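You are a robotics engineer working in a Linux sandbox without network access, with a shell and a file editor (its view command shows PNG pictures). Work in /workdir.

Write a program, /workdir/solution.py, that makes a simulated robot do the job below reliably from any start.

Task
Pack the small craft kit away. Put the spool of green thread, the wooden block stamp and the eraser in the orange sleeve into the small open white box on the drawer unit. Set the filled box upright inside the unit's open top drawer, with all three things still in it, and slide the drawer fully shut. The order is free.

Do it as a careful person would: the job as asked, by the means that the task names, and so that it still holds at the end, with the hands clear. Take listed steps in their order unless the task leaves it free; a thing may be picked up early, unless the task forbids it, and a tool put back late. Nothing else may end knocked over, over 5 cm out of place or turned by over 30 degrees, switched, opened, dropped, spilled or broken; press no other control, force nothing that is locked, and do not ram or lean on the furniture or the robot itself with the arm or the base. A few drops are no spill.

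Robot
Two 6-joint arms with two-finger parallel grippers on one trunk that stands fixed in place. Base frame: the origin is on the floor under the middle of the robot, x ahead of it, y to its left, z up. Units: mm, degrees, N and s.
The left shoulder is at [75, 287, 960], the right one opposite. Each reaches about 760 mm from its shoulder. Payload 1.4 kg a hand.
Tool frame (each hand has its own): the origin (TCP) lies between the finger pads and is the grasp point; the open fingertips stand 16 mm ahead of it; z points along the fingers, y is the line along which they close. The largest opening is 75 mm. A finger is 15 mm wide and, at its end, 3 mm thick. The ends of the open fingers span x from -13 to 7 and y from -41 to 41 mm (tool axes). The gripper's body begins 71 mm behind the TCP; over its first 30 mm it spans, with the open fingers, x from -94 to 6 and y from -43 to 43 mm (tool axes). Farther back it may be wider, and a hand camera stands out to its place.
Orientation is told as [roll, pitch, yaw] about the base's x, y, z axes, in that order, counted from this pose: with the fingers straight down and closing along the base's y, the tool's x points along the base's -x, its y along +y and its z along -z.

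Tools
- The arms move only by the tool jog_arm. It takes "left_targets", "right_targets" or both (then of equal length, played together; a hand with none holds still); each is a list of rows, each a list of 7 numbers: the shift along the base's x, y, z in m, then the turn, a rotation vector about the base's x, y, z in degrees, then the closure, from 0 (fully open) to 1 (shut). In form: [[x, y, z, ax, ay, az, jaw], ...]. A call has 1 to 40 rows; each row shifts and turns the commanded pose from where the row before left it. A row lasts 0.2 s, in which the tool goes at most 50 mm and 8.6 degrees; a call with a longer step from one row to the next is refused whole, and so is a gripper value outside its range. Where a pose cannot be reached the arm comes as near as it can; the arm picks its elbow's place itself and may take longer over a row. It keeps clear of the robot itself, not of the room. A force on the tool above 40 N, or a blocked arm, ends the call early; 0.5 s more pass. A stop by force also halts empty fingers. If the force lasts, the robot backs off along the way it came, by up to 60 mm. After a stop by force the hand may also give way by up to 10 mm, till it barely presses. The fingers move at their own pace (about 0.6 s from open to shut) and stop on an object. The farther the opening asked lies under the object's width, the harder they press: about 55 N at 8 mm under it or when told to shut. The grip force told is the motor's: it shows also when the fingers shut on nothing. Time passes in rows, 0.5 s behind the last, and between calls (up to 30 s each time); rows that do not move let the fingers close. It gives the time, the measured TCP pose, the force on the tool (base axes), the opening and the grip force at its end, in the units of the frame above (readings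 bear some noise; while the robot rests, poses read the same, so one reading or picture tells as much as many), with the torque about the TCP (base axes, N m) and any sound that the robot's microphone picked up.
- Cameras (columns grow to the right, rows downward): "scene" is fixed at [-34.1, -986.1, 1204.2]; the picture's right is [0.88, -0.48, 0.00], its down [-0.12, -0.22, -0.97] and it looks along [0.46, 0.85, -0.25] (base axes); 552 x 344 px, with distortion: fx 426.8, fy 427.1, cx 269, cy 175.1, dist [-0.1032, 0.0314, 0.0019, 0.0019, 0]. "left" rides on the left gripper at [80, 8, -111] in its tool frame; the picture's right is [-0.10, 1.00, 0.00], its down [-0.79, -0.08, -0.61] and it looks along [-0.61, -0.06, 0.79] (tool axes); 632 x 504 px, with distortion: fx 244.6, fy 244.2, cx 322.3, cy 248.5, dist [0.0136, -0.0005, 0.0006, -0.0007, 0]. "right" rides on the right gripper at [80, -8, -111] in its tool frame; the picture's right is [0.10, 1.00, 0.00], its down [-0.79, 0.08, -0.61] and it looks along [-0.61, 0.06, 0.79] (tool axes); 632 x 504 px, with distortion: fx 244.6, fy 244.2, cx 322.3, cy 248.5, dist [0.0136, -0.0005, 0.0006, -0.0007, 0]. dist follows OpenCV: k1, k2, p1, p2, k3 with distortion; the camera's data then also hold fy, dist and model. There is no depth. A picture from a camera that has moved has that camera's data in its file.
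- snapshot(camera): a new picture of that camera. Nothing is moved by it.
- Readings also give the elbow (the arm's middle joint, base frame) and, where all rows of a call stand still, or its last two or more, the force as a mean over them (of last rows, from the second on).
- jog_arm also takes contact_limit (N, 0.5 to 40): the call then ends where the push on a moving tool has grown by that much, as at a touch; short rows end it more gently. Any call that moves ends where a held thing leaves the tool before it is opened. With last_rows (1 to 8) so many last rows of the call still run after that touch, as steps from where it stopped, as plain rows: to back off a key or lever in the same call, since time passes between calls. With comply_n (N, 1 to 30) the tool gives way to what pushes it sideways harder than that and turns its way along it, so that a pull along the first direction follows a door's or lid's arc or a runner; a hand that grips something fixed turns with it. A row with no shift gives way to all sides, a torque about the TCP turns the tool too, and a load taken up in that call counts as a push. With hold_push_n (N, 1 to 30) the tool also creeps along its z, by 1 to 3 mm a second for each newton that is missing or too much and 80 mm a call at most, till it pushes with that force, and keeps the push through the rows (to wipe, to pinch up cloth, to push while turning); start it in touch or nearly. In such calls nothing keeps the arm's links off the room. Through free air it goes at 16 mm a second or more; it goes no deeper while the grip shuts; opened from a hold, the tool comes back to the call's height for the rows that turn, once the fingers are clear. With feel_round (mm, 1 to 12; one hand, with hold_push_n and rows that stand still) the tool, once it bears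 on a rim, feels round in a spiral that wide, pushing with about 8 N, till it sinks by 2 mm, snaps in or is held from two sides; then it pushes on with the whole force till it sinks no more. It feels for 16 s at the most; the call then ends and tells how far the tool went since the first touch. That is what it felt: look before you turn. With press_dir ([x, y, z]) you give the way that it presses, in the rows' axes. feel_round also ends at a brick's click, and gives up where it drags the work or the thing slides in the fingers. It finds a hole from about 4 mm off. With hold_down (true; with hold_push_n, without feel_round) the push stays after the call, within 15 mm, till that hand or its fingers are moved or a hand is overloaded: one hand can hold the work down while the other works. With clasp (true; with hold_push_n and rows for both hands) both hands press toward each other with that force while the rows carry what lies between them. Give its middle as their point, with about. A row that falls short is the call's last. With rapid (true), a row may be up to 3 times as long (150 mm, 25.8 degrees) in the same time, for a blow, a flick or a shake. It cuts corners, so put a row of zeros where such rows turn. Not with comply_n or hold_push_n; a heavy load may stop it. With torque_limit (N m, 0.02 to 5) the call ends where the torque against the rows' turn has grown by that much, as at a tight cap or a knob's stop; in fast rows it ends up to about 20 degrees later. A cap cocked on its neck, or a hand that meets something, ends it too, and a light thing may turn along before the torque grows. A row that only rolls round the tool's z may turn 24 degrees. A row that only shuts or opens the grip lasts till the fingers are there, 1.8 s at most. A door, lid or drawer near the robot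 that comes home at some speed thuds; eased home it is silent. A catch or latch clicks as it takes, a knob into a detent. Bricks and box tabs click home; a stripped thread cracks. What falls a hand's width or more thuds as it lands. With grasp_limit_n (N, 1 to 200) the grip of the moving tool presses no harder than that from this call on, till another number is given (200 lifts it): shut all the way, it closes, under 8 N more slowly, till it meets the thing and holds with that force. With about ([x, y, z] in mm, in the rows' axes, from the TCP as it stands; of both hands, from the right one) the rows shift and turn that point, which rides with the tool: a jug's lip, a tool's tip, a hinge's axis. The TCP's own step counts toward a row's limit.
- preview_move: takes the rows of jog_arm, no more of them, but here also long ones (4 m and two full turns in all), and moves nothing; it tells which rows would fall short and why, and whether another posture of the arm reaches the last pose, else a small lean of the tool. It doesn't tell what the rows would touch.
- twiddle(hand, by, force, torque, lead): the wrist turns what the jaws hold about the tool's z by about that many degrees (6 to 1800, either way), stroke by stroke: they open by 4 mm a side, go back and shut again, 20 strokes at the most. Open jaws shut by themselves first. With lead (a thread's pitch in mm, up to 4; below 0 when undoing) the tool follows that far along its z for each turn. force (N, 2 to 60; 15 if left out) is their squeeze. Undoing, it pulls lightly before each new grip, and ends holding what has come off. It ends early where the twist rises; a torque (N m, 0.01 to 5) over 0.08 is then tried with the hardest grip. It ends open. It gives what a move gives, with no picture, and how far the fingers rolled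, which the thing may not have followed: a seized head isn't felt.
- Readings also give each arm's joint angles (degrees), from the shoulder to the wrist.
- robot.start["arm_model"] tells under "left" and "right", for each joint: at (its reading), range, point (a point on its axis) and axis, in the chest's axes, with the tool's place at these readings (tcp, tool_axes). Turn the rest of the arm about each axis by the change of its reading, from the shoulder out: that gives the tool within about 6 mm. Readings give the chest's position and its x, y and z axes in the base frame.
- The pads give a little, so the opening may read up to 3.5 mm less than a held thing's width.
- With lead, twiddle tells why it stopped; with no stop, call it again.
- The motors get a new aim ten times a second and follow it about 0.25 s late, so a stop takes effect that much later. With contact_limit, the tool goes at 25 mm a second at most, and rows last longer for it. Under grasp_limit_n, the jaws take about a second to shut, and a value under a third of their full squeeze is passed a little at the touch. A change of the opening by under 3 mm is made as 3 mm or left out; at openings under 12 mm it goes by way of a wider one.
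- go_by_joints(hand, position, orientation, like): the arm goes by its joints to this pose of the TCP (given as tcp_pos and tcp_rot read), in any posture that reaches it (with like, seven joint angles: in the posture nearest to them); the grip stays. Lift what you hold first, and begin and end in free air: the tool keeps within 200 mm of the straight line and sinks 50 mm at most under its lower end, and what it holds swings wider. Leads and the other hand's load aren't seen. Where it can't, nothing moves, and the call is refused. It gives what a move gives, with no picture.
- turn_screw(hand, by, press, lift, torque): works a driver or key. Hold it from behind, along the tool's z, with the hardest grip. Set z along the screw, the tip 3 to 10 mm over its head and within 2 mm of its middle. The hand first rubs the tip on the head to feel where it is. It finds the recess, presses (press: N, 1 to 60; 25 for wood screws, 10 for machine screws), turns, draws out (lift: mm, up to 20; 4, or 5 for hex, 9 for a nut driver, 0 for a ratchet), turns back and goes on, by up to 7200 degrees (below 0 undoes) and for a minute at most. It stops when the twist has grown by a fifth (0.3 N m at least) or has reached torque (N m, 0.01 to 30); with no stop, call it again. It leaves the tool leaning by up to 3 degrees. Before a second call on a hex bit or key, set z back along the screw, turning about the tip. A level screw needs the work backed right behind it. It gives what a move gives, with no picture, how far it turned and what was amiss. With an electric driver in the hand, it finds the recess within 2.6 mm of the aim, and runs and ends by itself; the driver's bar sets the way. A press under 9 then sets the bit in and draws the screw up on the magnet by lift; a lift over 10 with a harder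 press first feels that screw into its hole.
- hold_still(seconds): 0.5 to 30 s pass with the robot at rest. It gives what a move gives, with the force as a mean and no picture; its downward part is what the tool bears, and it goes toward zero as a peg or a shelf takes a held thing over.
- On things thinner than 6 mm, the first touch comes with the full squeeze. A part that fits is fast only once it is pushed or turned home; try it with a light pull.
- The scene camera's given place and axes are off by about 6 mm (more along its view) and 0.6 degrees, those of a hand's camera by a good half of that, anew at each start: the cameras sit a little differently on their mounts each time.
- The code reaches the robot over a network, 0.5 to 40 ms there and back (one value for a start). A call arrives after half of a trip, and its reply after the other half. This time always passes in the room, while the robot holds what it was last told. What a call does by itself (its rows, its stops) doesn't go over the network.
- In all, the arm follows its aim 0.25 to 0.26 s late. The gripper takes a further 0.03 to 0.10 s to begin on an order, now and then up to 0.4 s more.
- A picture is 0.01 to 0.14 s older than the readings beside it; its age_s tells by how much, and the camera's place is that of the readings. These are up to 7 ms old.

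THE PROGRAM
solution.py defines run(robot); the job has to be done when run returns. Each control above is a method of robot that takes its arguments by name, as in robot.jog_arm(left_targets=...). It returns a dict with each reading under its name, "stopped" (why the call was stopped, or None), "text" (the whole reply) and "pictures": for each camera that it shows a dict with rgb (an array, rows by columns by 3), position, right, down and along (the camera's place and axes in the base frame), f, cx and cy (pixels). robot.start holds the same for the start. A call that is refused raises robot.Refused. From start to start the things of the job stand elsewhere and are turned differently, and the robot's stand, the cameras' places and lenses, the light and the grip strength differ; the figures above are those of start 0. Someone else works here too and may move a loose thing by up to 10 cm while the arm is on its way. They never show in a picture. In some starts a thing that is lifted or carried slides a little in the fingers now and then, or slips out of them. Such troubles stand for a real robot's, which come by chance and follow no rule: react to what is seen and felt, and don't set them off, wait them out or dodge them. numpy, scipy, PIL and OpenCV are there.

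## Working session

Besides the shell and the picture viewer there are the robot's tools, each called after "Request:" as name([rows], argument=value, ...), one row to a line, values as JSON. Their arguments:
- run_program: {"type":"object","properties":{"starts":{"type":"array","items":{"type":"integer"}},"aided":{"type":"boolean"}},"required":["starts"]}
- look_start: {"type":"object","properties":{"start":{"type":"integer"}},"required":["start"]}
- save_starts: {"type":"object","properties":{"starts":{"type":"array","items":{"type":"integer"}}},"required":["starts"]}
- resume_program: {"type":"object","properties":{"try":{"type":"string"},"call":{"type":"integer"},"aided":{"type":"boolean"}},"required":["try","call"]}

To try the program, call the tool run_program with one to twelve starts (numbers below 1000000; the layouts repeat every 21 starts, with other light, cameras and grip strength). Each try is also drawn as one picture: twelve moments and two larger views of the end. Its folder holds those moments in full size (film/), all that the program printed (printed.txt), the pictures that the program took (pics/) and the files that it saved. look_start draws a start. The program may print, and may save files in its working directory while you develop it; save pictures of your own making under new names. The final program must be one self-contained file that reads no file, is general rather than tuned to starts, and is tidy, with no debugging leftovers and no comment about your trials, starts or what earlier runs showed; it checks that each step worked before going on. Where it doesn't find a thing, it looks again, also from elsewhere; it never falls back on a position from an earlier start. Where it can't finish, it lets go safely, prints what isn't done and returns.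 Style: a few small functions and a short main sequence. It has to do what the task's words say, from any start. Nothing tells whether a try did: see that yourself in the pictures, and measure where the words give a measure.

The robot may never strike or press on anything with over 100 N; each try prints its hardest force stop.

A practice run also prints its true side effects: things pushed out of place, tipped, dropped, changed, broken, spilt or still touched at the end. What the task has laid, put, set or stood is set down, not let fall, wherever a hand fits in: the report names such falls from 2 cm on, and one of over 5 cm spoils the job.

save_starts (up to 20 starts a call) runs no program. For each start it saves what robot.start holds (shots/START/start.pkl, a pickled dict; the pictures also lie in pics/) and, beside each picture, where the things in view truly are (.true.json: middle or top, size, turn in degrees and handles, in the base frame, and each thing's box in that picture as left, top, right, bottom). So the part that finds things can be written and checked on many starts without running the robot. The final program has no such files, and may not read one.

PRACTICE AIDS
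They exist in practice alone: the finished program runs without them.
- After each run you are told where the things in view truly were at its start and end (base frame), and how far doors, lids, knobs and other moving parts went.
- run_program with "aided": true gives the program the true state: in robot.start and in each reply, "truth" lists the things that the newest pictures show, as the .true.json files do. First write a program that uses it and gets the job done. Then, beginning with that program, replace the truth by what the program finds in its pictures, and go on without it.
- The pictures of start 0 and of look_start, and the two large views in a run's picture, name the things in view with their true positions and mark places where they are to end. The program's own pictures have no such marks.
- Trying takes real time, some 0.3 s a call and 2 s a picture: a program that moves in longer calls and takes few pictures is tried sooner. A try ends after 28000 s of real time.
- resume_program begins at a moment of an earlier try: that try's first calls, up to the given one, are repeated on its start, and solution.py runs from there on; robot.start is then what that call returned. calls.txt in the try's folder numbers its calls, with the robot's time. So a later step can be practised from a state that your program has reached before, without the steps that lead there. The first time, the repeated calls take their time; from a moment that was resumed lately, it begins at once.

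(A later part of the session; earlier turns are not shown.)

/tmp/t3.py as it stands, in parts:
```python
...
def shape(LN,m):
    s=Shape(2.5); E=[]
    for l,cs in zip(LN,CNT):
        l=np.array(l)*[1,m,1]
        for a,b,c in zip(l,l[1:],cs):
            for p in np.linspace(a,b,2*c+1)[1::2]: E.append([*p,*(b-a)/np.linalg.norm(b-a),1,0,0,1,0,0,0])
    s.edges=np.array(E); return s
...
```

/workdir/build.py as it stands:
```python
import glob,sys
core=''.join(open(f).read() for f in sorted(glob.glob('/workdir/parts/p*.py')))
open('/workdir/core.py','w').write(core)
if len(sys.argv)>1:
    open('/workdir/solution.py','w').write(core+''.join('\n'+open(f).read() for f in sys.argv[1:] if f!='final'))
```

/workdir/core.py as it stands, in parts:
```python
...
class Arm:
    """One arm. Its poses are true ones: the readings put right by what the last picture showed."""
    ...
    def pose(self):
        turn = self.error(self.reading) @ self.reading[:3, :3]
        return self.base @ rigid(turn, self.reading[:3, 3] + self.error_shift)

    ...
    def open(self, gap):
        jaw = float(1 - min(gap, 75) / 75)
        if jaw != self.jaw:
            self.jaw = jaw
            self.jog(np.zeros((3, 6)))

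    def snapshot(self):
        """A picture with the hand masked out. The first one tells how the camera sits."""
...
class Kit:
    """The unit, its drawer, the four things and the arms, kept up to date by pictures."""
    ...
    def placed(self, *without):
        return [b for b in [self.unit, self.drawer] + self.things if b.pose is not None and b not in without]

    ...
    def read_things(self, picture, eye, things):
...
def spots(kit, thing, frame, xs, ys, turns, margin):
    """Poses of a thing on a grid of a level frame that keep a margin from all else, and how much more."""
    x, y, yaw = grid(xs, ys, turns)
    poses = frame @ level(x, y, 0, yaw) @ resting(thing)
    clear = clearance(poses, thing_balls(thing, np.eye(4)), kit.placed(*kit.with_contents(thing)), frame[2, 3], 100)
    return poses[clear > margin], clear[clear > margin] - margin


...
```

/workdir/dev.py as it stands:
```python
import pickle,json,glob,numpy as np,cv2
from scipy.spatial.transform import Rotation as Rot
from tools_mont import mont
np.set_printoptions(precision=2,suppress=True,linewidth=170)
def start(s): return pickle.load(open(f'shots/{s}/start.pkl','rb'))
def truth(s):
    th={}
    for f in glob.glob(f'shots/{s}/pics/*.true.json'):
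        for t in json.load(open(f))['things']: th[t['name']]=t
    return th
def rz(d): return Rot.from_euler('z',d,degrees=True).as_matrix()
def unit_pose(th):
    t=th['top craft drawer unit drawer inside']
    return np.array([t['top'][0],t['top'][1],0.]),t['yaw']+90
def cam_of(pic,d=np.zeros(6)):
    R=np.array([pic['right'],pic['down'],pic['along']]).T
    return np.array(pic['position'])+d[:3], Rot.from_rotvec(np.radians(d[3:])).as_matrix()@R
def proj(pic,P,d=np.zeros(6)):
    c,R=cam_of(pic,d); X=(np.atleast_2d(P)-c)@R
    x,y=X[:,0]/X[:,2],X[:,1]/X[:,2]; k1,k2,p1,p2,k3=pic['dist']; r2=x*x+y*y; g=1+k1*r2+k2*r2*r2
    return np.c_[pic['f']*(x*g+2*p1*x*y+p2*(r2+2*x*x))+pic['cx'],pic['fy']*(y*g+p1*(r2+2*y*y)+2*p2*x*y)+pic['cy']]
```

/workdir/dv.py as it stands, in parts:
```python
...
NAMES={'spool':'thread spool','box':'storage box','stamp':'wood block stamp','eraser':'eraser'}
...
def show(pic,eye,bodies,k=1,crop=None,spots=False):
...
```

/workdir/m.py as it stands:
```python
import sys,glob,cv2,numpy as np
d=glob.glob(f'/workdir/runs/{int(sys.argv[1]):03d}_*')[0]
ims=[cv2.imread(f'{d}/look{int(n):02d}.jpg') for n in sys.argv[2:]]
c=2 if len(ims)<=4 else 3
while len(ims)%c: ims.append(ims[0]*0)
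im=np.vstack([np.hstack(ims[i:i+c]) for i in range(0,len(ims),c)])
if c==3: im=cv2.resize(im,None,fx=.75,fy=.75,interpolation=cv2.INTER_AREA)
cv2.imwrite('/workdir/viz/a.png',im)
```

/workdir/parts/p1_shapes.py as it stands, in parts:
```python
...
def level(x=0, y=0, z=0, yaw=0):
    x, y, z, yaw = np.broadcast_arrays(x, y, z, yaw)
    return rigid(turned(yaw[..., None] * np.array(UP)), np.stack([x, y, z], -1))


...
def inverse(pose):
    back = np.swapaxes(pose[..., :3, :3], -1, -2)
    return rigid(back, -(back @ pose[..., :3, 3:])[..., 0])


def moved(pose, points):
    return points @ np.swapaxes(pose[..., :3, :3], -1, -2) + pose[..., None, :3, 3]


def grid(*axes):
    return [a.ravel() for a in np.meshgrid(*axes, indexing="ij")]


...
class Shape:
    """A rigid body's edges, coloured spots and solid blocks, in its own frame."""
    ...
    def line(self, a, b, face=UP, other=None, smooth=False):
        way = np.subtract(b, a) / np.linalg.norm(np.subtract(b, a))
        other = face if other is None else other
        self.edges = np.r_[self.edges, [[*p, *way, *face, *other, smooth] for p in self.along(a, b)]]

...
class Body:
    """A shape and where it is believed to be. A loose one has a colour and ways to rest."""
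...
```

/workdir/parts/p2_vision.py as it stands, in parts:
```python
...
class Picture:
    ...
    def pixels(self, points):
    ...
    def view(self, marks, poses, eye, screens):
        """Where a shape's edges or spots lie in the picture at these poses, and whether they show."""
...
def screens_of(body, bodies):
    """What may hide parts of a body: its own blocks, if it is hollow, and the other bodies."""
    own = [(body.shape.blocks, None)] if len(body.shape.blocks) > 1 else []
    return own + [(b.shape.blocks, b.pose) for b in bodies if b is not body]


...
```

Request:
run_program(starts=[0,14], aided=true)

```text
start 0: the program crashed; ended at 570 s after 386 calls; force stops 0; side effects: none; picture: runs/009_start0/film.png
truly, at the start (base frame, mm): thread spool middle [699.0, -114.0, 801.0], turned -1.0 degrees; storage box middle [733.0, -1.0, 802.0], turned -165.0 degrees; wood block stamp middle [562.0, -57.0, 793.0], turned -13.0 degrees; eraser middle [708.0, 125.0, 786.0], turned -43.0 degrees; top craft drawer unit drawer inside top [491.0, -30.0, 649.0], turned -90.0 degrees; top craft drawer unit drawer middle [408.0, -30.0, 680.0], slid to 240.0 (shut 0.0, open 335.0); punch plunger middle [409.0, -380.0, 800.0], slid to -0.0 (shut 0.0, open 16.0); punch lever middle [441.0, -380.0, 808.0], turned to -9.0 degrees (shut -9.0, open 2.0); circle punch middle [441.0, -380.0, 784.0], turned -90.0 degrees
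truly, at the end (base frame, mm): thread spool middle [639.0, 36.0, 805.0], turned -27.0 degrees; storage box middle [605.0, 46.0, 802.0], turned 151.0 degrees; wood block stamp middle [583.0, 60.0, 797.0], turned -31.0 degrees; eraser middle [566.0, -65.0, 786.0], turned -33.0 degrees; top craft drawer unit drawer inside top [491.0, -30.0, 649.0], turned -90.0 degrees; top craft drawer unit drawer middle [408.0, -30.0, 680.0], slid to 240.0 (shut 0.0, open 335.0); punch lever middle [441.0, -380.0, 808.0], turned to -9.0 degrees (shut -9.0, open 2.0); circle punch middle [441.0, -380.0, 784.0], turned -90.0 degrees; punch plunger middle [409.0, -380.0, 800.0], slid to -0.0 (shut 0.0, open 16.0)
truly, parts that move: top craft drawer unit drawer slides from 0 (shut) to 335 (open) mm: 240 at the start, 240 to 240 on the way, 240 at the end; punch plunger slides from 0 (shut) to 16 (open) mm: -0 at the start, -0 to -0 on the way, -0 at the end; punch lever turns from -9 (shut) to 2 (open) degrees: -9 at the start, -9 to -9 on the way, -9 at the end; press crank turns from 0 (shut) to 360 (open) degrees: 0 at the start, 0 to 0 on the way, 0 at the end; press roller turns from 0 (shut) to 360 (open) degrees: 0 at the start, 0 to 0 on the way, 0 at the end; second craft drawer unit drawer slides from 0 (shut) to 335 (open) mm: 0 at the start, 0 to 0 on the way, 0 at the end; stapler arm turns from 0 (shut) to 9 (open) degrees: -0 at the start, -0 to -0 on the way, -0 at the end; third craft drawer unit drawer slides from 0 (shut) to 335 (open) mm: 0 at the start, 0 to 0 on the way, 0 at the end
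Starting afresh: the box is not where it was
Starting afresh: the box is not where it was
Starting afresh: no room for the spool
Starting afresh: the spool lies elsewhere now
Starting afresh: the box lies elsewhere now
Starting afresh: lost sight of the box or its place
Starting afresh: no room for the eraser
Starting afresh: no room for the eraser
Starting afresh: no room for the eraser
Starting afresh: no room for the eraser
Traceback (most recent call last):
  File "solution.py", line 1385, in run
    try: _run(_Rob(robot))
         ~~~~^^^^^^^^^^^^^
  File "solution.py", line 1304, in run
    persist(kit, pack, 16, [])
    ~~~~~~~^^^^^^^^^^^^^^^^^^^
  File "solution.py", line 1298, in persist
    raise Trouble("too many attempts")
<run_path>.Trouble: too many attempts

start 14: the program crashed; ended at 674 s after 386 calls; force stops 0; side effects: storage box was let fall 4 cm into its place; picture: runs/009_start14/film.png
truly, at the start (base frame, mm): thread spool middle [683.0, 355.0, 801.0], turned -54.0 degrees; storage box middle [520.0, 324.0, 802.0], turned -20.0 degrees; wood block stamp middle [548.0, 165.0, 793.0], turned 85.0 degrees; eraser middle [475.0, 478.0, 786.0], turned -69.0 degrees; top craft drawer unit drawer inside top [404.0, 220.0, 649.0], turned -45.0 degrees; top craft drawer unit drawer middle [345.0, 161.0, 680.0], slid to 240.0 (shut 0.0, open 335.0); punch plunger middle [593.0, -86.0, 800.0], slid to -0.0 (shut 0.0, open 16.0); punch lever middle [616.0, -63.0, 808.0], turned to -9.0 degrees (shut -9.0, open 2.0); circle punch middle [616.0, -63.0, 784.0], turned -45.0 degrees; orange card strip middle [753.0, -223.0, 760.0], its own corners [[725.0, -291.0, 760.0], [815.0, -184.0, 760.0], [781.0, -155.0, 760.0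], [691.0, -262.0, 760.0]], 100% lying open
truly, at the end (base frame, mm): thread spool middle [528.0, 308.0, 805.0], turned -121.0 degrees; storage box middle [507.0, 328.0, 802.0], turned -19.0 degrees; wood block stamp middle [474.0, 329.0, 797.0], turned 162.0 degrees; eraser middle [486.0, 324.0, 817.0], turned -12.0 degrees; top craft drawer unit drawer inside top [404.0, 220.0, 649.0], turned -45.0 degrees; top craft drawer unit drawer middle [345.0, 161.0, 680.0], slid to 240.0 (shut 0.0, open 335.0); punch plunger middle [593.0, -86.0, 800.0], slid to -0.0 (shut 0.0, open 16.0); second craft drawer unit drawer middle [515.0, 331.0, 557.0], slid to 0.0 (shut 0.0, open 335.0); punch lever middle [616.0, -63.0, 808.0], turned to -9.0 degrees (shut -9.0, open 2.0); circle punch middle [616.0, -63.0, 784.0], turned -45.0 degrees; orange card strip middle [753.0, -223.0, 760.0], its own corners [[725.0, -291.0, 760.0], [815.0, -184.0, 760.0], [781.0, -155.0, 760.0], [691.0, -262.0, 760.0]], 100% lying open; third craft drawer unit drawer middle [515.0, 331.0, 435.0], slid to 0.0 (shut 0.0, open 335.0)
truly, parts that move: top craft drawer unit drawer slides from 0 (shut) to 335 (open) mm: 240 at the start, 240 to 240 on the way, 240 at the end; punch plunger slides from 0 (shut) to 16 (open) mm: -0 at the start, -0 to -0 on the way, -0 at the end; punch lever turns from -9 (shut) to 2 (open) degrees: -9 at the start, -9 to -9 on the way, -9 at the end; second craft drawer unit drawer slides from 0 (shut) to 335 (open) mm: 0 at the start, 0 to 0 on the way, 0 at the end; stapler arm turns from 0 (shut) to 9 (open) degrees: -0 at the start, -0 to -0 on the way, -0 at the end; press roller turns from 0 (shut) to 360 (open) degrees: 0 at the start, 0 to 0 on the way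, 0 at the end; press crank turns from 0 (shut) to 360 (open) degrees: 0 at the start, 0 to 0 on the way, 0 at the end; third craft drawer unit drawer slides from 0 (shut) to 335 (open) mm: 0 at the start, 0 to 0 on the way, 0 at the end
Starting afresh: the eraser lies elsewhere now
Starting afresh: no room for the eraser
Starting afresh: no room for the eraser
Starting afresh: no room for the eraser
Starting afresh: no room for the eraser
Starting afresh: no room for the eraser
Starting afresh: lost sight of the box or its place
Starting afresh: the box is not where it was
Starting afresh: the box is not where it was
Starting afresh: the box is not where it was
Starting afresh: lost sight of the box or its place
Starting afresh: the box is not where it was
Starting afresh: the box is not where it was
Traceback (most recent call last):
  File "solution.py", line 1385, in run
    try: _run(_Rob(robot))
         ~~~~^^^^^^^^^^^^^
  File "solution.py", line 1304, in run
    persist(kit, pack, 16, [])
    ~~~~~~~^^^^^^^^^^^^^^^^^^^
  File "solution.py", line 1298, in persist
    raise Trouble("too many attempts")
<run_path>.Trouble: too many attempts
```

```bash
cd /workdir; cat > lg.sh <<'E'
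#!/bin/bash
grep -v ' jog ' /workdir/runs/$(printf %03d $1)_start$2/log.txt | sed -e 's/corr\[\([^]]*\)\]/c[\1]/; s/  */ /g' | cut -c1-${3:-260}
E
sed -i 's/d=glob.*/d=f"\/workdir\/runs\/{int(sys.argv[1]):03d}_start{sys.argv[2]}"/; s/sys.argv\[2:\]/sys.argv[3:]/' m.py
./lg.sh 9 0 | grep -v lower | sed -n 12,62p
```

```text
[ 58| 45] CARRY box nearer right from (201,-22,36 t60 h16) w3 gap31 g-9 to (81,-13,36 t60 h30) v-20 c14
[ 66| 50] LOOK 9 r (201,-24,83 t59 h16) c[ 0.7 -1.2 -3.5 -0.6 0.2 0.3] box-[8 2 9] sta-(25,-162,14 y176)e(1,-1,1 y1) era+[8 7 7](174,181,6 y65)e(-3,26,0 y-72) spo+[8 10 7](168,-86,22 y2)e(-0,-2,0 y0) dr-242
[ 66| 50] PRINT Starting afresh: the box is not where it was
[ 72| 54] LOOK 10 r (16,-56,168 t40 h23) c[-0.3 -0.3 2.7 0.6 -0.1 -0.6] box+[8 10 9](205,30,22 y15)e(3,1,0 y0) sta-(25,-162,14 y176)e(1,-1,1 y1) era+[8 10 10](180,156,6 y139)e(3,1,-0 y2) spo+[8 8 10](168,-85,22 y2)e(0,-1,0 y0) dr-242
[ 72| 55] CARRY box nearer right from (200,-22,36 t60 h15) w3 gap31 g-9 to (81,-13,36 t60 h30) v-20 c14
[ 80| 59] LOOK 11 r (200,-22,87 t60 h16) c[ 0.3 0.2 -1.3 -0.4 -0.1 0.4] box-[8 3 9](205,30,22 y15)e(3,1,0 y0) sta-(25,-162,14 y176)e(1,-1,1 y1) era-(180,156,6 y139)e(3,1,-0 y2) spo+[8 10 7](167,-86,22 y3)e(-1,-2,0 y0) dr-242
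[ 88| 64] LOOK 12 r (199,-23,32 t59 h14) c[ 0.4 -2.1 -1.7 -0.5 0.2 -1. ] box+[7 5 8](204,30,22 y16)e(2,1,0 y1) sta-(25,-162,14 y176)e(1,-1,1 y1) era-(180,156,6 y139)e(3,1,-0 y2) spo+[6 6 10](168,-85,22 y2)e(-0,-1,0 y0) dr-242
[ 98| 72] LOOK 13 r (82,-10,107 t59 h31) c[ 1. 2.6 1.2 0.3 -0.2 0.5] box+[9 5 6](71,40,96 y31)e(3,0,2 y-0) sta-(25,-162,14 y176)e(1,-1,1 y1) era+[9 9 10](181,155,6 y137)e(4,0,-0 y0) spo+[7 8 10](167,-85,22 y6)e(-1,-1,0 y0) dr-242
[ 103| 76] LOOK 14 r (83,-10,46 t59 h31) c[ 0.6 1.6 -0.1 -0.1 -0.1 0.2] box+[8 5 6](70,40,32 y31)e(2,1,-1 y0) sta-(25,-162,14 y176)e(1,-1,1 y1) era-(181,155,6 y137)e(4,0,-0 y0) spo+[8 7 10](172,-85,22 y6)e(4,-1,0 y0) dr-242
[ 107| 80] LOOK 15 r (82,-14,99 t59 h30) c[-2.8 -0.3 0.5 0. 0.2 0.3] box+[7 6 8](73,39,23 y30)e(2,3,1 y0) sta-(25,-162,14 y176)e(1,-1,1 y1) era-(181,155,6 y137)e(4,0,-0 y0) spo+[8 7 10](170,-85,22 y9)e(2,-1,0 y0) dr-242
[ 107| 82] CARRY stamp in_box right from (20,-162,17 t30 h-4) w32 gap60 g0 to (48,25,20 t30 h30) v-2 c7
[ 116| 86] LOOK 16 r (18,-162,79 t29 h-4) c[-1. 2. 3.1 1.1 -0. -0.1] box+[8 10 7](74,39,23 y30)e(3,3,1 y-0) sta+[7 9 10](25,-162,14 y175)e(1,-1,1 y0) era-(181,155,6 y137)e(4,0,-0 y0) spo-(170,-85,22 y9)e(2,-1,0 y0) dr-242
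[ 119| 90] LOOK 17 r (22,-163,17 t30 h-5) c[ 0.4 -1.3 0.4 -0.2 0.2 -0.3] box+[8 9 6](77,40,23 y30)e(6,4,1 y0) sta+[8 7 10](26,-162,14 y175)e(2,-1,1 y0) era-(181,155,6 y137)e(4,0,-0 y0) spo-(170,-85,22 y9)e(2,-1,0 y0) dr-242
[ 128| 97] LOOK 18 r (48,16,74 t28 h29) c[ 2.8 -4.2 -1.2 -0.3 0. -0. ] box+[7 8 6](74,38,23 y31)e(3,2,1 y1) sta+[8 8 4](54,21,69 y30)e(5,2,0 y1) era-(181,155,6 y137)e(4,0,-0 y0) spo+[8 8 10](171,-85,22 y8)e(3,-1,0 y0) dr-242
[ 135| 102] LOOK 19 r (48,23,33 t28 h30) c[-0.7 2. -1.9 0. -0.1 0.1] box+[8 7 5](74,38,23 y30)e(3,1,1 y0) sta-[5 4 6](54,28,28 y31)e(5,3,-1 y-0) era-(181,155,6 y137)e(4,0,-0 y0) spo+[7 8 10](170,-85,22 y7)e(2,-1,0 y0) dr-242
[ 139| 106] LOOK 20 r (44,19,103 t29 h30) c[-0.4 -0.1 1.3 0.2 -0.1 0.1] box+[8 8 7](73,38,23 y30)e(2,1,1 y0) sta+[8 9 5](51,24,17 y29)e(3,-0,-0 y-1) era+[7 9 5](180,156,6 y140)e(3,1,-0 y3) spo+[8 8 10](170,-85,22 y6)e(2,-1,0 y0) dr-242
[ 139| 107] CARRY spool in_box right from (164,-87,30 t50 h18) w28 gap56 g-1 to (89,59,33 t50 h42) v0 c9
[ 146| 111] LOOK 21 r (162,-88,70 t50 h18) c[-1.1 -0.3 -0.9 -0.3 -0.2 0.3] box+[8 7 4](75,40,23 y30)e(4,3,1 y0) sta-(53,26,17 y30)e(5,2,-0 y-0) era-(180,156,6 y140)e(3,1,-0 y3) spo+[7 7 10](170,-86,22 y7)e(2,-2,0 y0) dr-242
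[ 153| 115] LOOK 22 r (164,-88,28 t50 h18) c[-0.3 -0.3 -1.1 -0.1 -0. 0.1] box+[6 6 7](116,78,22 y47)e(45,41,0 y17) sta-(99,59,17 y47)e(51,35,-0 y17) era-(180,156,6 y140)e(3,1,-0 y3) spo+[7 6 10](170,-86,22 y6)e(2,-2,0 y0) dr-242
[ 160| 118] PRINT Starting afresh: no room for the spool
[ 160| 121] LOOK 23 r (166,-89,95 t48 h18) c[ 4.3 0.3 0.5 0.3 0.5 -0.2] box+[6 8 4](79,40,22 y30)e(8,3,0 y0) sta-(57,27,17 y29)e(9,3,-0 y-1) era-(180,156,6 y140)e(3,1,-0 y3) spo+[6 7 6](170,-87,84 y5 L9)e(6,-1,-2 y0) dr-242
[ 174| 131] LOOK 24 r (17,-52,178 t40 h24) c[-2.8 0.6 2.2 0.1 -0.2 -0.1] box+[7 9 9](74,39,22 y30)e(3,2,0 y0) sta+[9 9 5](51,25,17 y30)e(3,1,-0 y0) era+[8 8 9](180,156,6 y138)e(3,1,-0 y1) spo+[8 7 10](167,-88,22 y158)e(2,-1,0 y0) dr-242
[ 174| 132] CARRY spool in_box right from (162,-90,31 t45 h18) w28 gap56 g-1 to (89,60,34 t45 h40) v0 c9
[ 181| 136] LOOK 25 r (163,-89,77 t46 h18) c[-0.7 0.8 -1.4 -0. -0.1 -0.2] box+[8 7 4](75,40,22 y31)e(4,3,0 y1) sta-(52,26,17 y31)e(4,2,-0 y1) era-(180,156,6 y138)e(3,1,-0 y1) spo+[8 8 10](166,-88,22 y156)e(1,-1,0 y0) dr-242
[ 187| 142] LOOK 26 r (155,-95,24 t45 h18) c[-3.7 -4.2 -2.6 0.2 -0.2 0.2] box+[7 9 8](196,205,22 y41)e(125,168,0 y11) sta-(176,186,17 y41)e(128,162,-0 y11) era-[4 5 4](180,156,6 y138)e(3,1,-0 y1) spo+[6 10 5](202,-136,22 y155)e(7,-4,0 y0) dr-242
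[ 187| 142] PRINT Starting afresh: the spool lies elsewhere now
[ 190| 143] CARRY box nearer left from (159,239,32 t55 h27) w3 gap42 g-4 to (67,-14,32 t55 h-0) v-11 c28
[ 200| 151] LOOK 27 l (-17,92,212 t38 h-28) c[10. 3.2 -8.4 0.6 3.4 0.2] box+[8 5 9](75,38,23 y30)e(4,1,1 y-0) sta+[8 9 9](50,25,17 y30)e(2,1,-0 y0) era-(49,-8,6 y127)e(-128,-163,0 y-10) spo+[7 7 10](199,-134,22 y158)e(4,-2,0 y0) dr-242
[ 204| 152] PRINT Starting afresh: the box lies elsewhere now
[ 204| 152] CARRY spool in_box right from (193,-133,30 t55 h-6) w28 gap56 g-1 to (101,53,33 t55 h31) v0 c9
[ 213| 159] LOOK 28 r (195,-136,82 t54 h-6) c[ 4.3 -0.1 1.3 -0.2 0.8 0. ] box-(75,38,23 y30)e(4,1,1 y-0) sta-(50,25,17 y30)e(2,1,-0 y0) era-(49,-8,6 y127)e(-128,-163,0 y-10) spo+[8 8 10](198,-134,22 y163)e(3,-2,0 y0) dr-242
[ 220| 165] LOOK 29 r (191,-133,26 t55 h-6) c[-0.6 -0.2 -0.5 -0.3 -0.4 0.2] box-(75,38,23 y30)e(4,1,1 y-0) sta-(50,25,17 y30)e(2,1,-0 y0) era-(49,-8,6 y127)e(-128,-163,0 y-10) spo+[7 6 10](198,-134,22 y162)e(3,-2,0 y0) dr-242
[ 232| 175] LOOK 30 r (102,58,90 t55 h31) c[ 2.9 2.6 0.6 -0.1 -0.3 -0.4] box+[9 9 5](73,39,23 y30)e(2,2,1 y0) sta+[8 9 5](50,25,17 y30)e(2,1,-0 y0) era-(48,-6,6 y128)e(-129,-161,-0 y-9) spo+[5 7 5](107,61,80 y15 L14)e(2,2,-1 y0) dr-242
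[ 238| 180] LOOK 31 r (100,56,45 t55 h31) c[ 0.5 1.3 -1.4 -0.1 -0.1 -0.1] box+[7 5 4](73,40,23 y30)e(2,3,1 y0) sta-(49,25,17 y30)e(1,1,-0 y-0) era-(47,-5,6 y127)e(-130,-160,-0 y-10) spo-[3 0 6](105,59,35 y15 L14)e(3,1,-1 y0) dr-242
[ 243| 185] LOOK 32 r (95,53,75 t53 h31) c[-1.1 0.1 0.2 0. 0.1 -0.1] box+[8 7 7](73,39,23 y30)e(2,2,1 y-0) sta+[9 9 5](51,26,17 y30)e(3,2,-0 y-0) era-(46,-5,6 y127)e(-131,-160,-0 y-10) spo+[8 9 7](103,58,25 y14)e(3,1,-0 y0) dr-242
[ 247| 188] LOOK 33 r (39,21,148 t36 h30) c[-1.3 1.3 3.4 0.4 0.1 0. ] box+[9 7 8](73,39,23 y30)e(2,2,1 y0) sta+[8 9 7](50,25,17 y30)e(2,1,-0 y-0) era-(47,-5,6 y127)e(-130,-160,-0 y-10) spo+[8 8 8](102,58,25 y16)e(2,1,-0 y0) dr-242
[ 247| 189] CARRY box in_drawer left from (44,78,34 t35 h30) w3 gap31 g-0 to (-77,-25,-97 t35 h-90) v-0 c16
[ 260| 197] LOOK 34 l (43,81,80 t35 h29) c[ 0.3 1. -0.6 0. -0.6 -0. ] box-[8 5 9](73,39,23 y30)e(2,2,1 y0) sta+[7 9 7](53,26,17 y29)e(5,2,-0 y-1) era-(47,-5,6 y127)e(-130,-160,-0 y-10) spo+[9 8 8](103,58,25 y17)e(3,1,-0 y0) dr-242
[ 265| 201] LOOK 35 l (45,79,33 t35 h30) c[ 0.5 0.8 -1.5 -0. 0. 0.2] box-[9 4 8](73,39,23 y30)e(2,2,1 y0) sta+[7 7 4](53,26,17 y30)e(5,2,-0 y-0) era-(47,-5,6 y127)e(-130,-160,-0 y-10) spo+[6 7 3](103,59,25 y18)e(3,2,-0 y0) dr-242
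[ 271| 204] PRINT Starting afresh: lost sight of the box or its place
[ 271| 206] LOOK 36 l (24,83,113 t33 h31) c[-13.9 -0.5 -7.8 1. 2.7 0.2] box+[9 6 6](53,43,97 y30)e(1,-5,7 y-0) sta+(33,30,92 y29)e(4,-6,7 y-1) era-(25,-0,82 y126)e(-152,-155,76 y-11) spo+(84,63,97 y18)e(3,-5,5 y0) dr-242
[ 284| 216] LOOK 37 l (32,57,167 t41 h-28) c[11.3 -3.8 5.4 -1.2 -2.3 -0.6] box-[7 4 8] sta+[8 9 10](64,19,14 y29)e(4,-0,-4 y1) era+[8 10 10](177,157,6 y137)e(-0,2,0 y-0) spo+[7 8 10](114,56,22 y178)e(4,1,-3 y0) dr-242
[ 289| 221] LOOK 38 l (124,131,134 t47 h-19) c[ 2.3 -2.9 -1. -0.1 -0.1 -0.3] box+[9 5 5](85,36,22 y30)e(1,5,0 y0) sta+[7 8 6](64,18,14 y30)e(4,-1,-4 y2) era+[8 10 10](177,157,6 y137)e(0,2,0 y0) spo+[8 8 7](113,56,22 y177)e(3,1,-3 y0) dr-242
[ 289| 221] CARRY eraser in_box left from (173,161,14 t55 h-43) w22 gap50 g-1 to (66,26,41 t55 h-80) v-5 c9
[ 296| 227] LOOK 39 l (176,157,82 t55 h-43) c[ 1.2 -4.2 0.4 0.5 0.8 0.2] box-[8 4 6](85,36,22 y30)e(1,5,0 y0) sta-(64,18,14 y30)e(4,-1,-4 y2) era+[7 9 10](179,157,6 y137)e(2,2,0 y0) spo+[5 9 5](113,48,22 y178)e(3,-7,-3 y0) dr-242
[ 302| 232] LOOK 40 l (174,161,14 t55 h-43) c[-0.1 -1. 1.1 0.1 0.2 -0.1] box+[8 7 6](87,30,22 y30)e(3,-1,0 y-0) sta-(65,14,14 y29)e(5,-5,-4 y1) era+[8 5 10](180,157,6 y139)e(3,2,0 y2) spo-(115,43,22 y178)e(5,-12,-3 y0) dr-242
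[ 312| 240] LOOK 41 l (62,26,80 t53 h-80) c[-4. 5.7 3.1 0. 0.2 0.2] box-[8 4 8](87,30,22 y30)e(3,-1,0 y-0) sta+[8 8 6](64,7,14 y28)e(4,-12,-4 y0) era+[8 5 8](61,20,69 y98 L9)e(-2,-1,-2 y-2) spo+[7 9 6](114,47,22 y178)e(4,-8,-3 y0) dr-241
[ 312| 240] PRINT Starting afresh: no room for the eraser
[ 312| 243] LOOK 42 l (62,25,80 t53 h-80) c[-0.3 -0.3 -0.3 -0. -0. -0.1] box-[9 4 8](87,30,22 y30)e(3,-1,0 y-0) sta+[9 8 6](63,7,14 y28)e(3,-12,-4 y0) era+[9 5 8](61,20,69 y97 L9)e(-2,-1,-2 y-3) spo+[7 9 5](113,47,22 y178)e(3,-8,-3 y0) dr-241
[ 334| 259] LOOK 43 l (22,63,157 t39 h-28) c[ 2.7 2.4 -1.6 -0.3 -0.7 0.4] box-[8 4 9](87,30,22 y30)e(3,-1,0 y-0) sta+[7 8 8](66,16,14 y29)e(6,-3,-4 y1) era+[8 10 10](191,152,6 y140)e(3,1,0 y-1) spo+[8 8 7](116,53,22 y177)e(6,-2,-3 y0) dr-241
[ 334| 259] CARRY eraser in_box left from (186,156,14 t55 h-40) w22 gap50 g-1 to (64,21,41 t55 h-71) v-5 c9
```

```bash
cd /workdir && python m.py 9 0 9 12 13 22 26 31 35 36 41
```

```text
(no output)
```

View /workdir/viz/a.png

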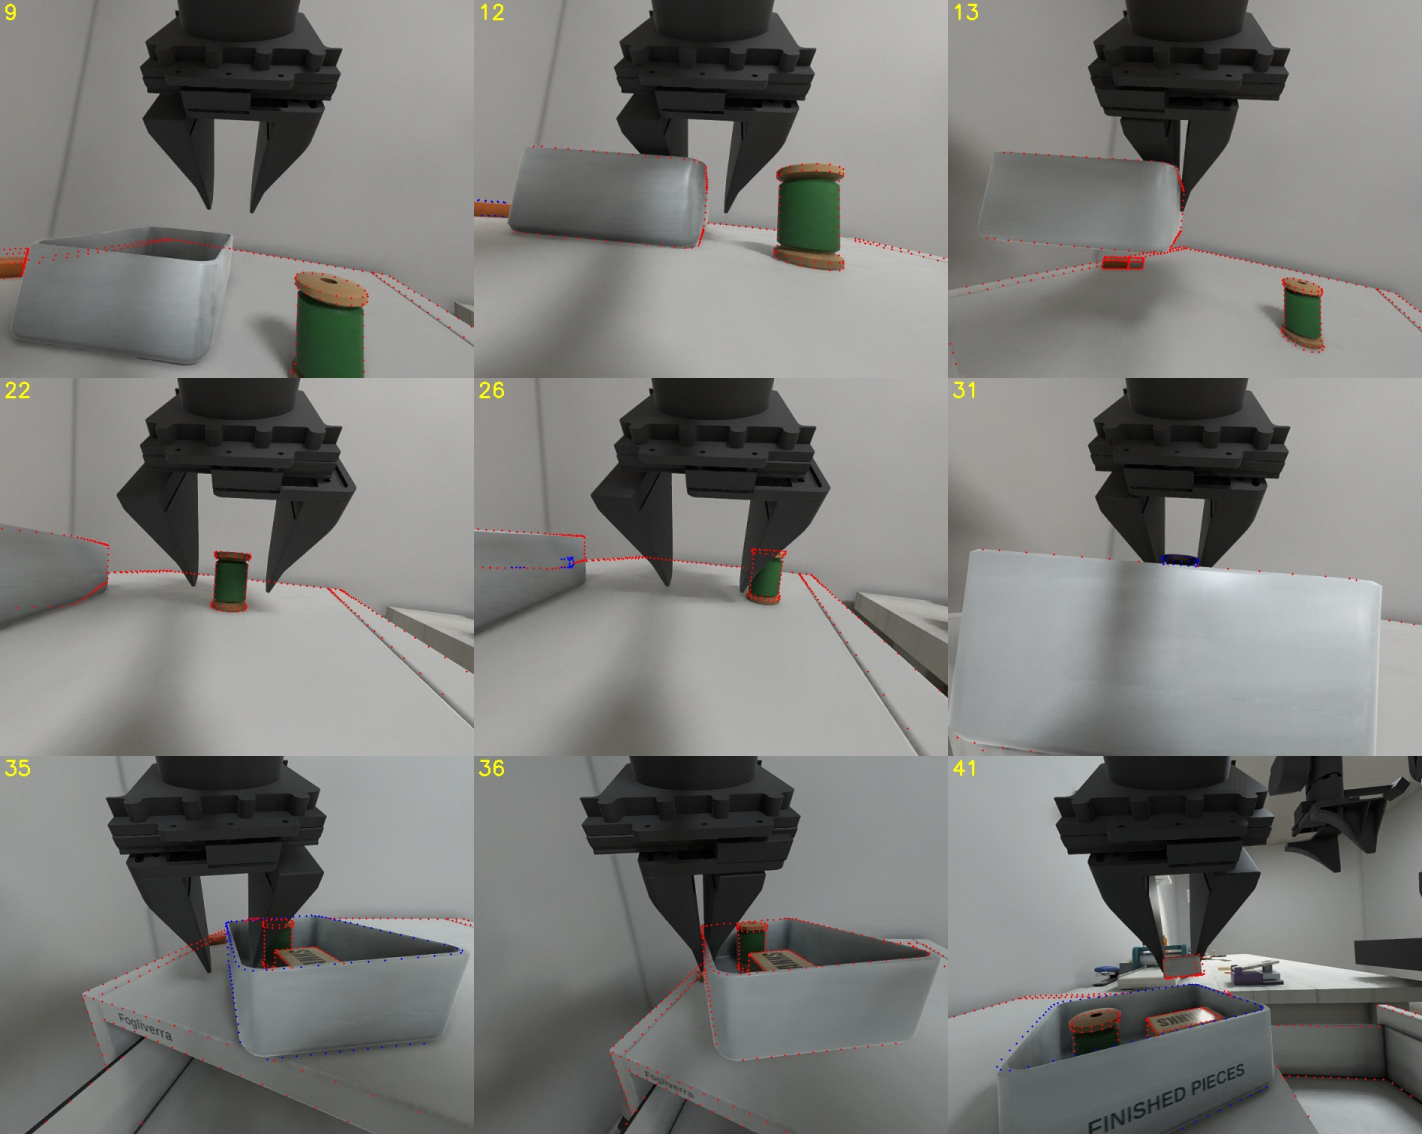

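```bash
cd /workdir && ./lg.sh 9 14 | grep -v lower | awk '/in_drawer/{f=1} f' | head -24; ./lg.sh 9 14 | grep -v lower | head -12
```

```text
[ 420| 305] CARRY box in_drawer left from (159,24,35 t25 h-62) w3 gap31 g0 to (-68,-11,-96 t25 h-90) v0 c11
[ 427| 311] LOOK 48 l (155,25,76 t25 h-63) c[-4.6 1.3 -2.3 -0.1 0.8 -0.5] box-[8 4 9](118,-2,22 y118)e(2,3,0 y-0) sta+[7 9 6](96,16,17 y121)e(0,0,-0 y-0) era+[8 9 9](101,16,36 y122)e(0,1,-1 y0) spo+[6 8 7](131,-31,24 y163)e(0,2,-1 y0) dr-233
[ 434| 317] LOOK 49 l (160,24,35 t25 h-62) c[ 0.8 1. 0. -0.5 -0.2 0.3] box-[8 3 8](118,-2,22 y118)e(2,3,0 y-0) sta+[7 9 3](96,14,17 y120)e(0,-1,-0 y-1) era+[8 9 9](101,16,36 y122)e(-0,1,-1 y-0) spo+[6 6 4](130,-31,24 y164)e(-0,2,-1 y0) dr-233
[ 439| 319] PRINT Starting afresh: lost sight of the box or its place
[ 439| 321] LOOK 50 l (152,27,94 t23 h-62) c[-2. -3.5 -0.4 0.7 -0.2 -0.1] box-[9 3 6](110,0,82 y117)e(-2,-1,-0 y0) sta+(88,17,77 y120)e(-4,-4,-1 y-1) era+(93,18,97 y122)e(-2,-3,-0 y1) spo+(122,-29,82 y164)e(-3,-1,-1 y0) dr-233
[ 445| 329] LOOK 51 l (40,82,175 t41 h-42) c[ 2.8 3.1 -1.1 -1.8 0.2 -1.2] box+[8 6 9](112,6,22 y116)e(2,5,0 y-0) sta-[5 5 10] era+[8 9 10](96,13,36 y122)e(1,2,-1 y-2) spo+[6 6 8](112,-28,24 y4)e(3,-0,-2 y0) dr-233
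[ 452| 336] LOOK 52 l (134,137,136 t41 h-25) c[-0.8 -2.9 1.2 -0. 0.3 -0.4] box+[9 6 8](111,5,22 y116)e(0,4,0 y-0) sta-[5 5 6] era+[7 9 10](96,12,36 y123)e(1,0,-1 y-1) spo-[6 5 6](110,-28,24 y3)e(1,-0,-2 y0) dr-233
[ 458| 343] LOOK 53 l (149,-57,125 t39 h-42) c[ 0.6 1.1 0.7 0.4 -0.3 0.6] box+[8 7 5](111,3,22 y116)e(1,2,0 y-0) sta-[4 4 5] era-(96,11,36 y123)e(1,-1,-1 y-1) spo-[6 2 5](110,-29,24 y3)e(0,-1,-2 y0) dr-233
[ 465| 347] LOOK 54 l (39,127,121 t25 h-32) c[-1.3 -3.8 -1.4 0.2 -0.7 0.6] box+[8 7 8](112,5,22 y115)e(1,4,0 y-1) sta-[7 3 7] era+[8 9 6](95,13,36 y122)e(1,2,-1 y-2) spo-(109,-27,24 y3)e(0,0,-2 y0) dr-233
[ 469| 352] LOOK 55 l (52,-92,129 t25 h-55) c[ 4.6 4.8 0.7 0.1 -0.3 0.5] box+[6 6 5](112,3,22 y116)e(2,3,0 y0) sta+[6 8 10](-13,-152,16 y94 L90)e(-101,-177,-1 y-23) era+[8 8 4](95,12,36 y123)e(1,0,-1 y-1) spo+[7 6 9](111,-28,24 y3)e(2,-0,-2 y0) dr-233
[ 469| 353] CARRY box nearer left from (154,29,35 t25 h-64) w3 gap31 g0 to (113,162,35 t25 h-30) v0 c27
[ 477| 359] LOOK 56 l (149,26,80 t24 h-64) c[-5.5 -1.5 1.4 0.8 0.9 -0.3] box-[9 4 9](112,3,22 y116)e(2,3,0 y0) sta+[7 9 5](89,21,16 y116)e(1,-3,-0 y-1) era+[8 10 10](94,11,36 y123)e(-0,0,-1 y-1) spo-[6 4 7](111,-28,24 y3)e(2,-0,-2 y0) dr-233
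[ 485| 364] LOOK 57 l (155,30,34 t25 h-64) c[ 0.8 1.9 -1.1 -0.1 0.2 0.4] box-[6 2 8] sta+[5 8 10](-20,-213,16 y180 L90)e(-108,-238,-1 y63) era+[8 9 10](94,11,36 y124)e(-0,-0,-1 y0) spo+[5 6 5](109,-32,14 y5 L90)e(0,-5,-12 y0) dr-233
[ 485| 364] PRINT Starting afresh: the box is not where it was
[ 492| 374] LOOK 58 l (38,78,176 t41 h-42) c[ 0.3 -3.5 -1.7 -1.3 -0.3 -1.2] box+[8 7 9](112,4,22 y116)e(1,3,0 y-0) sta+[6 7 8](107,-14,31 y114 L90)e(19,-39,14 y-3) era+[7 9 6](94,13,36 y123)e(0,2,-1 y-1) spo+[7 6 7](98,-13,36 y29)e(-11,14,10 y0) dr-233
[ 500| 381] LOOK 59 l (123,-4,148 t11 h-39) c[ 4. 2.7 4.1 1. -0.7 1.3] box+[9 7 8](113,4,22 y116)e(2,3,0 y-0) sta-[4 9 10](107,-14,31 y114 L90)e(19,-39,14 y-3) era+[8 9 6](96,12,36 y123)e(2,1,-1 y-1) spo+[7 5 7](108,-23,36 y97)e(-1,5,10 y0) dr-233
[ 500| 381] CARRY box in_drawer left from (154,29,35 t25 h-64) w3 gap31 g0 to (-68,4,-96 t25 h-90) v0 c10
[ 508| 391] LOOK 60 l (152,31,75 t23 h-64) c[-3.2 1.7 -0.9 0.3 1.1 -0.4] box-[8 4 9](113,4,22 y116)e(2,3,0 y-0) sta+[7 9 5](90,23,17 y116)e(2,-2,-0 y-1) era+[8 10 9](95,13,36 y124)e(1,2,-1 y-0) spo-[6 3 7] dr-233
[ 519| 398] LOOK 61 l (153,28,31 t25 h-64) c[-1.1 -0.4 -1.9 -0.2 -0.1 0.2] box-[8 3 8] sta+[5 8 10](-21,-216,16 y3 L90)e(-109,-241,-1 y66) era+[8 9 10](94,12,36 y124)e(-0,1,-1 y-0) spo+[5 8 5](109,-25,14 y5 L90)e(-0,3,-12 y0) dr-233
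[ 519| 398] PRINT Starting afresh: the box is not where it was
[ 527| 405] LOOK 62 l (36,80,178 t41 h-41) c[ 1.1 -3.2 -1. -1.3 -0.2 -1.1] box+[8 7 9](112,4,22 y116)e(2,4,0 y0) sta+[5 9 8](110,-4,16 y116)e(22,-29,-0 y-1) era+[8 9 10](95,12,36 y123)e(1,1,-1 y-1) spo-[4 5 5](109,-25,14 y5 L90)e(-0,3,-12 y0) dr-233
[ 532| 413] LOOK 63 l (126,-4,147 t11 h-39) c[ 3.2 1.7 3.6 1.2 -0.7 1.4] box+[8 7 8](113,4,22 y116)e(2,3,0 y-0) sta-[8 4 9](109,-5,16 y116)e(21,-30,-0 y-1) era+[8 9 10](96,12,36 y122)e(2,1,-1 y-2) spo+[8 6 7](112,-28,24 y136)e(3,-1,-2 y0) dr-233
[ 532| 413] CARRY box in_drawer left from (154,29,35 t25 h-64) w3 gap31 g0 to (-80,-56,-96 t25 h-90) v0 c19
[ 541| 423] LOOK 64 l (149,29,74 t24 h-64) c[-4.2 0.4 -1.5 0.2 0.9 -0.5] box-[9 4 9](113,4,22 y116)e(2,3,0 y-0) sta+[6 9 5](90,19,14 y116)e(2,-6,-4 y-1) era+[8 10 10](95,12,36 y124)e(0,1,-1 y-0) spo-[7 3 7] dr-233
[ 6| 8] LOOK 1 l (-11,123,212 t39 h-38) c[-2.5 5.4 -2.8 -2.4 2.6 2.9] box+[7 10 9](118,-4,22 y115)e(2,4,0 y0) sta+[7 10 10](23,-139,14 y39)e(0,2,0 y-1) era+[8 9 10](194,134,6 y66)e(1,2,0 y0) spo+[7 6 9](255,-102,22 y20)e(2,-0,0 y0) dr-240
[ 6| 10] CARRY spool in_box left from (250,-99,31 t40 h-30) w28 gap56 g-0 to (130,-32,34 t40 h-55) v1 c10
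[ 17| 15] LOOK 2 l (255,-100,78 t40 h-30) c[ 4.9 -1.1 -0.1 0.2 0.2 0.1] box-(118,-4,22 y115)e(2,4,0 y0) sta-(23,-139,14 y39)e(0,2,0 y-1) era-(194,134,6 y66)e(1,2,0 y0) spo+[8 7 10](255,-102,22 y19)e(2,-0,0 y0) dr-240
[ 24| 18] LOOK 3 l (246,-98,32 t40 h-30) c[-4.6 1.2 0.4 -0. -0. -0.2] box-(118,-4,22 y115)e(2,4,0 y0) sta-(23,-139,14 y39)e(0,2,0 y-1) era-(194,134,6 y66)e(1,2,0 y0) spo+[6 7 8](253,-101,22 y19)e(-0,0,0 y0) dr-240
[ 33| 25] LOOK 4 l (130,-27,95 t38 h-54) c[0.5 2.6 1.2 0.5 0.4 0.2] box+[9 10 5](118,-5,22 y115)e(2,3,0 y-0) sta+[7 10 10](23,-139,14 y40)e(-0,2,0 y0) era-(194,134,6 y66)e(1,2,0 y0) spo+[7 7 6](131,-30,86 y177)e(1,3,-1 y0) dr-240
[ 38| 29] LOOK 5 l (132,-36,45 t38 h-56) c[ 0.3 -1.4 0.1 0.2 -0.1 -0.2] box+[8 9 6](117,-5,22 y115)e(2,4,0 y-0) sta+[7 10 10](23,-138,14 y40)e(0,3,0 y-0) era-(194,134,6 y66)e(1,2,0 y0) spo+[7 7 6](134,-40,36 y175)e(2,1,-2 y0) dr-240
[ 42| 33] LOOK 6 l (128,-32,82 t36 h-56) c[-0.9 -0.7 -0.7 0.1 0.1 -0. ] box+[9 8 5](118,-5,22 y115)e(2,3,0 y-0) sta+[8 10 10](22,-139,14 y40)e(-0,1,0 y-0) era-(194,134,6 y66)e(1,2,0 y0) spo+[6 7 10](131,-37,25 y173)e(2,0,-0 y0) dr-240
[ 42| 34] CARRY stamp in_box left from (26,-137,17 t25 h-140) w32 gap60 g0 to (106,20,20 t25 h-65) v1 c9
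[ 52| 39] LOOK 7 l (31,-132,80 t22 h-139) c[ 5.4 4.6 3.8 1.8 -1.9 1.4] box-(118,-5,22 y115)e(2,3,0 y-0) sta+[9 6 10](22,-141,14 y39)e(-1,0,0 y-1) era-(194,134,6 y66)e(1,2,0 y0) spo-(131,-37,25 y173)e(2,0,-0 y0) dr-241
[ 59| 43] LOOK 8 l (24,-143,17 t25 h-141) c[-1.8 -4.1 -2. 0.2 0.2 -0.1] box-(118,-5,22 y115)e(2,3,0 y-0) sta+[8 10 10](22,-142,14 y39)e(-1,-2,0 y-1) era-(194,134,6 y66)e(1,2,0 y0) spo-(131,-37,25 y173)e(2,0,-0 y0) dr-239
[ 70| 52] LOOK 9 l (99,18,78 t26 h-67) c[-6. -1.6 -0.7 -1.5 0.7 -0.4] box+[8 10 6](118,-7,22 y115)e(2,1,0 y0) sta+[8 8 5](101,15,75 y115)e(2,-0,-0 y0) era-[6 5 4](194,134,6 y66)e(1,2,0 y0) spo-(132,-39,25 y173)e(3,-2,-0 y0) dr-237
[ 75| 57] LOOK 10 l (101,16,33 t26 h-67) c[ 1.2 1.5 1. -0.3 0.1 0.5] box+[8 6 4](118,-7,22 y116)e(2,1,0 y1) sta-[4 4 4](103,13,29 y116)e(2,0,0 y1) era-(194,134,6 y66)e(1,2,0 y0) spo+[7 8 4](130,-37,25 y172)e(1,0,-0 y0) dr-237
```

```bash
cd /workdir && cat > rp.py <<'E'
from dv import *
class R: pass
def load(f,after=False):
    d=pickle.load(open(f,'rb')); st=d['after' if after else 'state']
    r=R(); r.start=start(0); r.snapshot=lambda camera:{'pictures':{camera:d['data']}}
    k=Kit(r); base=st['base']; k.arms=[Arm(r,n,base) for n in('left','right')]
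    k.room=[Body("robot", Shape(1, [(-200, -430, 0), (164, 430, 922)]), base),Body("desk and wall", Shape(1, [(-300, -900, -780), (600, -215, -15)],[(-300, -900, -780), (600, -275, 120)],[(-400, 400, -780), (600, 900, 900)]), np.eye(4))]
    for n,p in st['bodies'].items(): getattr(k,n).pose=p
    for a in k.arms:
        a.__dict__.update(st['arms'][a.name])
        if a.load: a.load=getattr(k,a.load)
    arm=[a for a in k.arms if a.name==d['arm']][0]; k.busy=arm
    if not after and arm.mount is None: pass
    return k,arm,d
def tpose(d,n):
    t=d['truth'].get(NAMES[n])
    return None if not t or d['U'] is None else inverse(d['U'])@level(*t['centre'],t['yaw'])
def lk(run,s,n): return f'runs/{run:03d}_start{s}/look{n:02d}.pkl'
E
cat > /tmp/col.py <<'E'
from rp import *
import sys
rows=[]
fs=[f for p in sys.argv[1:] for f in sorted(glob.glob(f'runs/{p}/look*.pkl'))]
for i,f in enumerate(fs):
    k,arm,d=load(f,True); pic=arm.snapshot(); eye=arm.pose@arm.mount
    ok={}
    for b in k.things:
        T=tpose(d,b.name); ok[b.name]=T is not None and b.pose is not None and np.linalg.norm((T-b.pose)[:3,3])<6
        if not ok[b.name]: b.pose=T
    k.read_things(pic,eye,[])
    for j,b in enumerate(k.things):
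        if not ok[b.name]: continue
        _,x,y,seen,_=pic.view(b.shape.spots,b.pose[None],eye,screens_of(b,k.placed()))
        for c,xx,yy in zip(b.shape.spots[seen[0],6],x[seen],y[seen]): rows.append([i,j*10+c,*pic.tones[yy,xx],*pic.neutral])
    x,y=grid(np.arange(10,420,25),np.arange(-175,176,25)); W=np.c_[x,y,0*x,0*x,0*x,0*x+1,0*x]
    _,x,y,seen,_=pic.view(W,np.eye(4)[None],eye,screens_of(k.unit,k.placed()))
    for xx,yy in zip(x[seen],y[seen]): rows.append([i,99,*pic.tones[yy,xx],*pic.neutral])
np.save('/tmp/col.npy',rows)
E
cat > /tmp/colp.py <<'E'
import numpy as np,cv2
R=np.load('/tmp/col.npy'); rel=R[:,2:5]-R[:,5:8]
cols={3:(255,120,0),12:(0,140,180),21:(0,80,255),24:(200,0,200),30:(0,170,0),32:(0,220,220),99:(120,120,120)}
def plot(xi,yi,xr,yr):
    im=np.full((520,700,3),255,np.uint8)
    for v in np.arange(-3,3,.1 if xr[1]-xr[0]<2 else .5):
        x=int((v-xr[0])/(xr[1]-xr[0])*700); cv2.line(im,(x,0),(x,520),(225,)*3); cv2.putText(im,'%.1f'%v,(x,515),0,.35,(0,0,0))
    for v in np.arange(-3,3,.1):
        y=int(520-(v-yr[0])/(yr[1]-yr[0])*520); cv2.line(im,(0,y),(700,y),(225,)*3); cv2.putText(im,'%.1f'%v,(0,y),0,.35,(0,0,0))
    for c in (99,3,24,12,32,21,30):
        P=rel[R[:,1]==c]; P=P[np.random.permutation(len(P))[:2500]]
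        for p in P: cv2.circle(im,(int((p[xi]-xr[0])/(xr[1]-xr[0])*700),int(520-(p[yi]-yr[0])/(yr[1]-yr[0])*520)),1,cols[c],-1)
    return im
cv2.imwrite('/workdir/viz/a.png',np.hstack([plot(1,2,(-.2,.8),(-.2,.45)),plot(0,1,(-2.5,1),(-.2,.8))]))
E
python /tmp/col.py 009_start0 009_start14 && python /tmp/colp.py
```

```text
(no output)
```

View /workdir/viz/a.png

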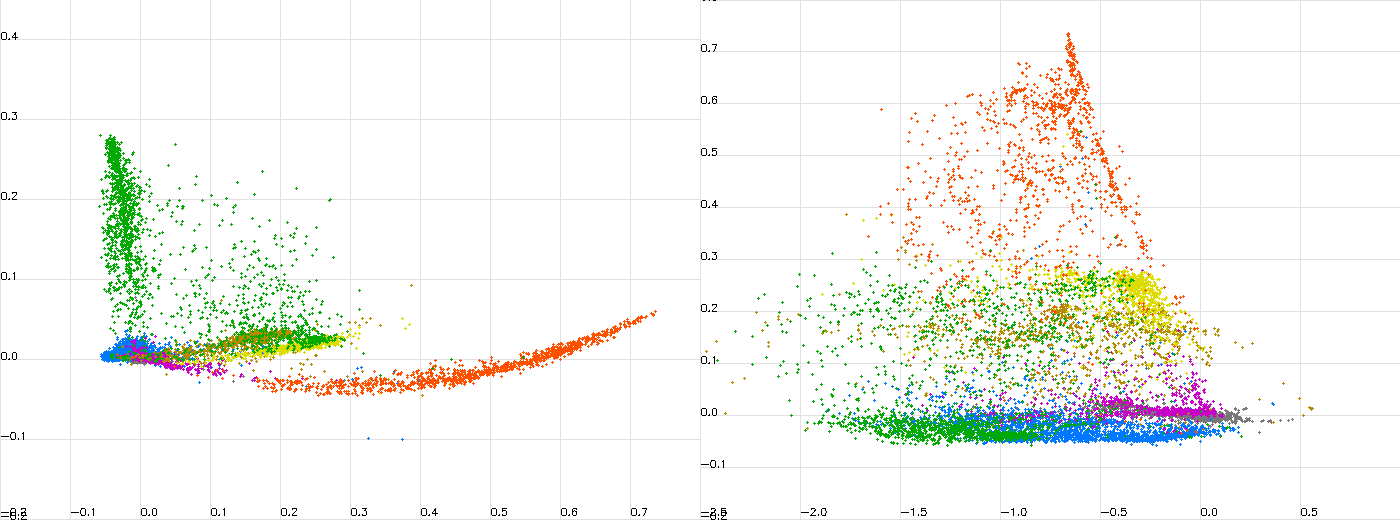

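```bash
cd /workdir && cat > /tmp/z.py <<'E'
from rp import *
ims=[]
for s,n,name,r in [(0,12,'spool',85),(0,9,'spool',85),(0,17,'stamp',70),(14,8,'stamp',70),(0,39,'eraser',85),(14,48,'eraser',70),(0,35,'box',190),(0,9,'box',190)]:
    k,arm,d=load(lk(9,s,n),True); pic=arm.snapshot(); eye=arm.pose@arm.mount; b=getattr(k,name)
    if b.pose is None: b.pose=tpose(d,name)@level(3,0)
    x,y=pic.pixels(moved(inverse(eye),b.pose[None,:3,3])); x,y=int(np.clip(x[0],r,632-r)),int(np.clip(y[0],r,504-r)); kk=350/(2*r)
    im=show(pic,eye,k.things,kk,(x-r,y-r,x+r,y+r)); ims.append(cv2.resize(im,(350,350))[::-1,::-1])
cv2.imwrite('viz/a.png',np.vstack([np.hstack(ims[:4]),np.hstack(ims[4:])]))
E
python /tmp/z.py; sed -n 1,60p devfit.py | head -5; ls /tmp/*.py
```

```text
from dev import *
from scipy.ndimage import map_coordinates
def unit_model(opened=240):
    """origin: middle of the top's front edge, on the floor"""
    f=-opened
/tmp/col.py
/tmp/colp.py
/tmp/e1.py
/tmp/e2.py
/tmp/e3.py
/tmp/lay.py
/tmp/t1.py
/tmp/t2.py
/tmp/t3.py
/tmp/t4.py
/tmp/t5.py
/tmp/t6.py
/tmp/z.py
```

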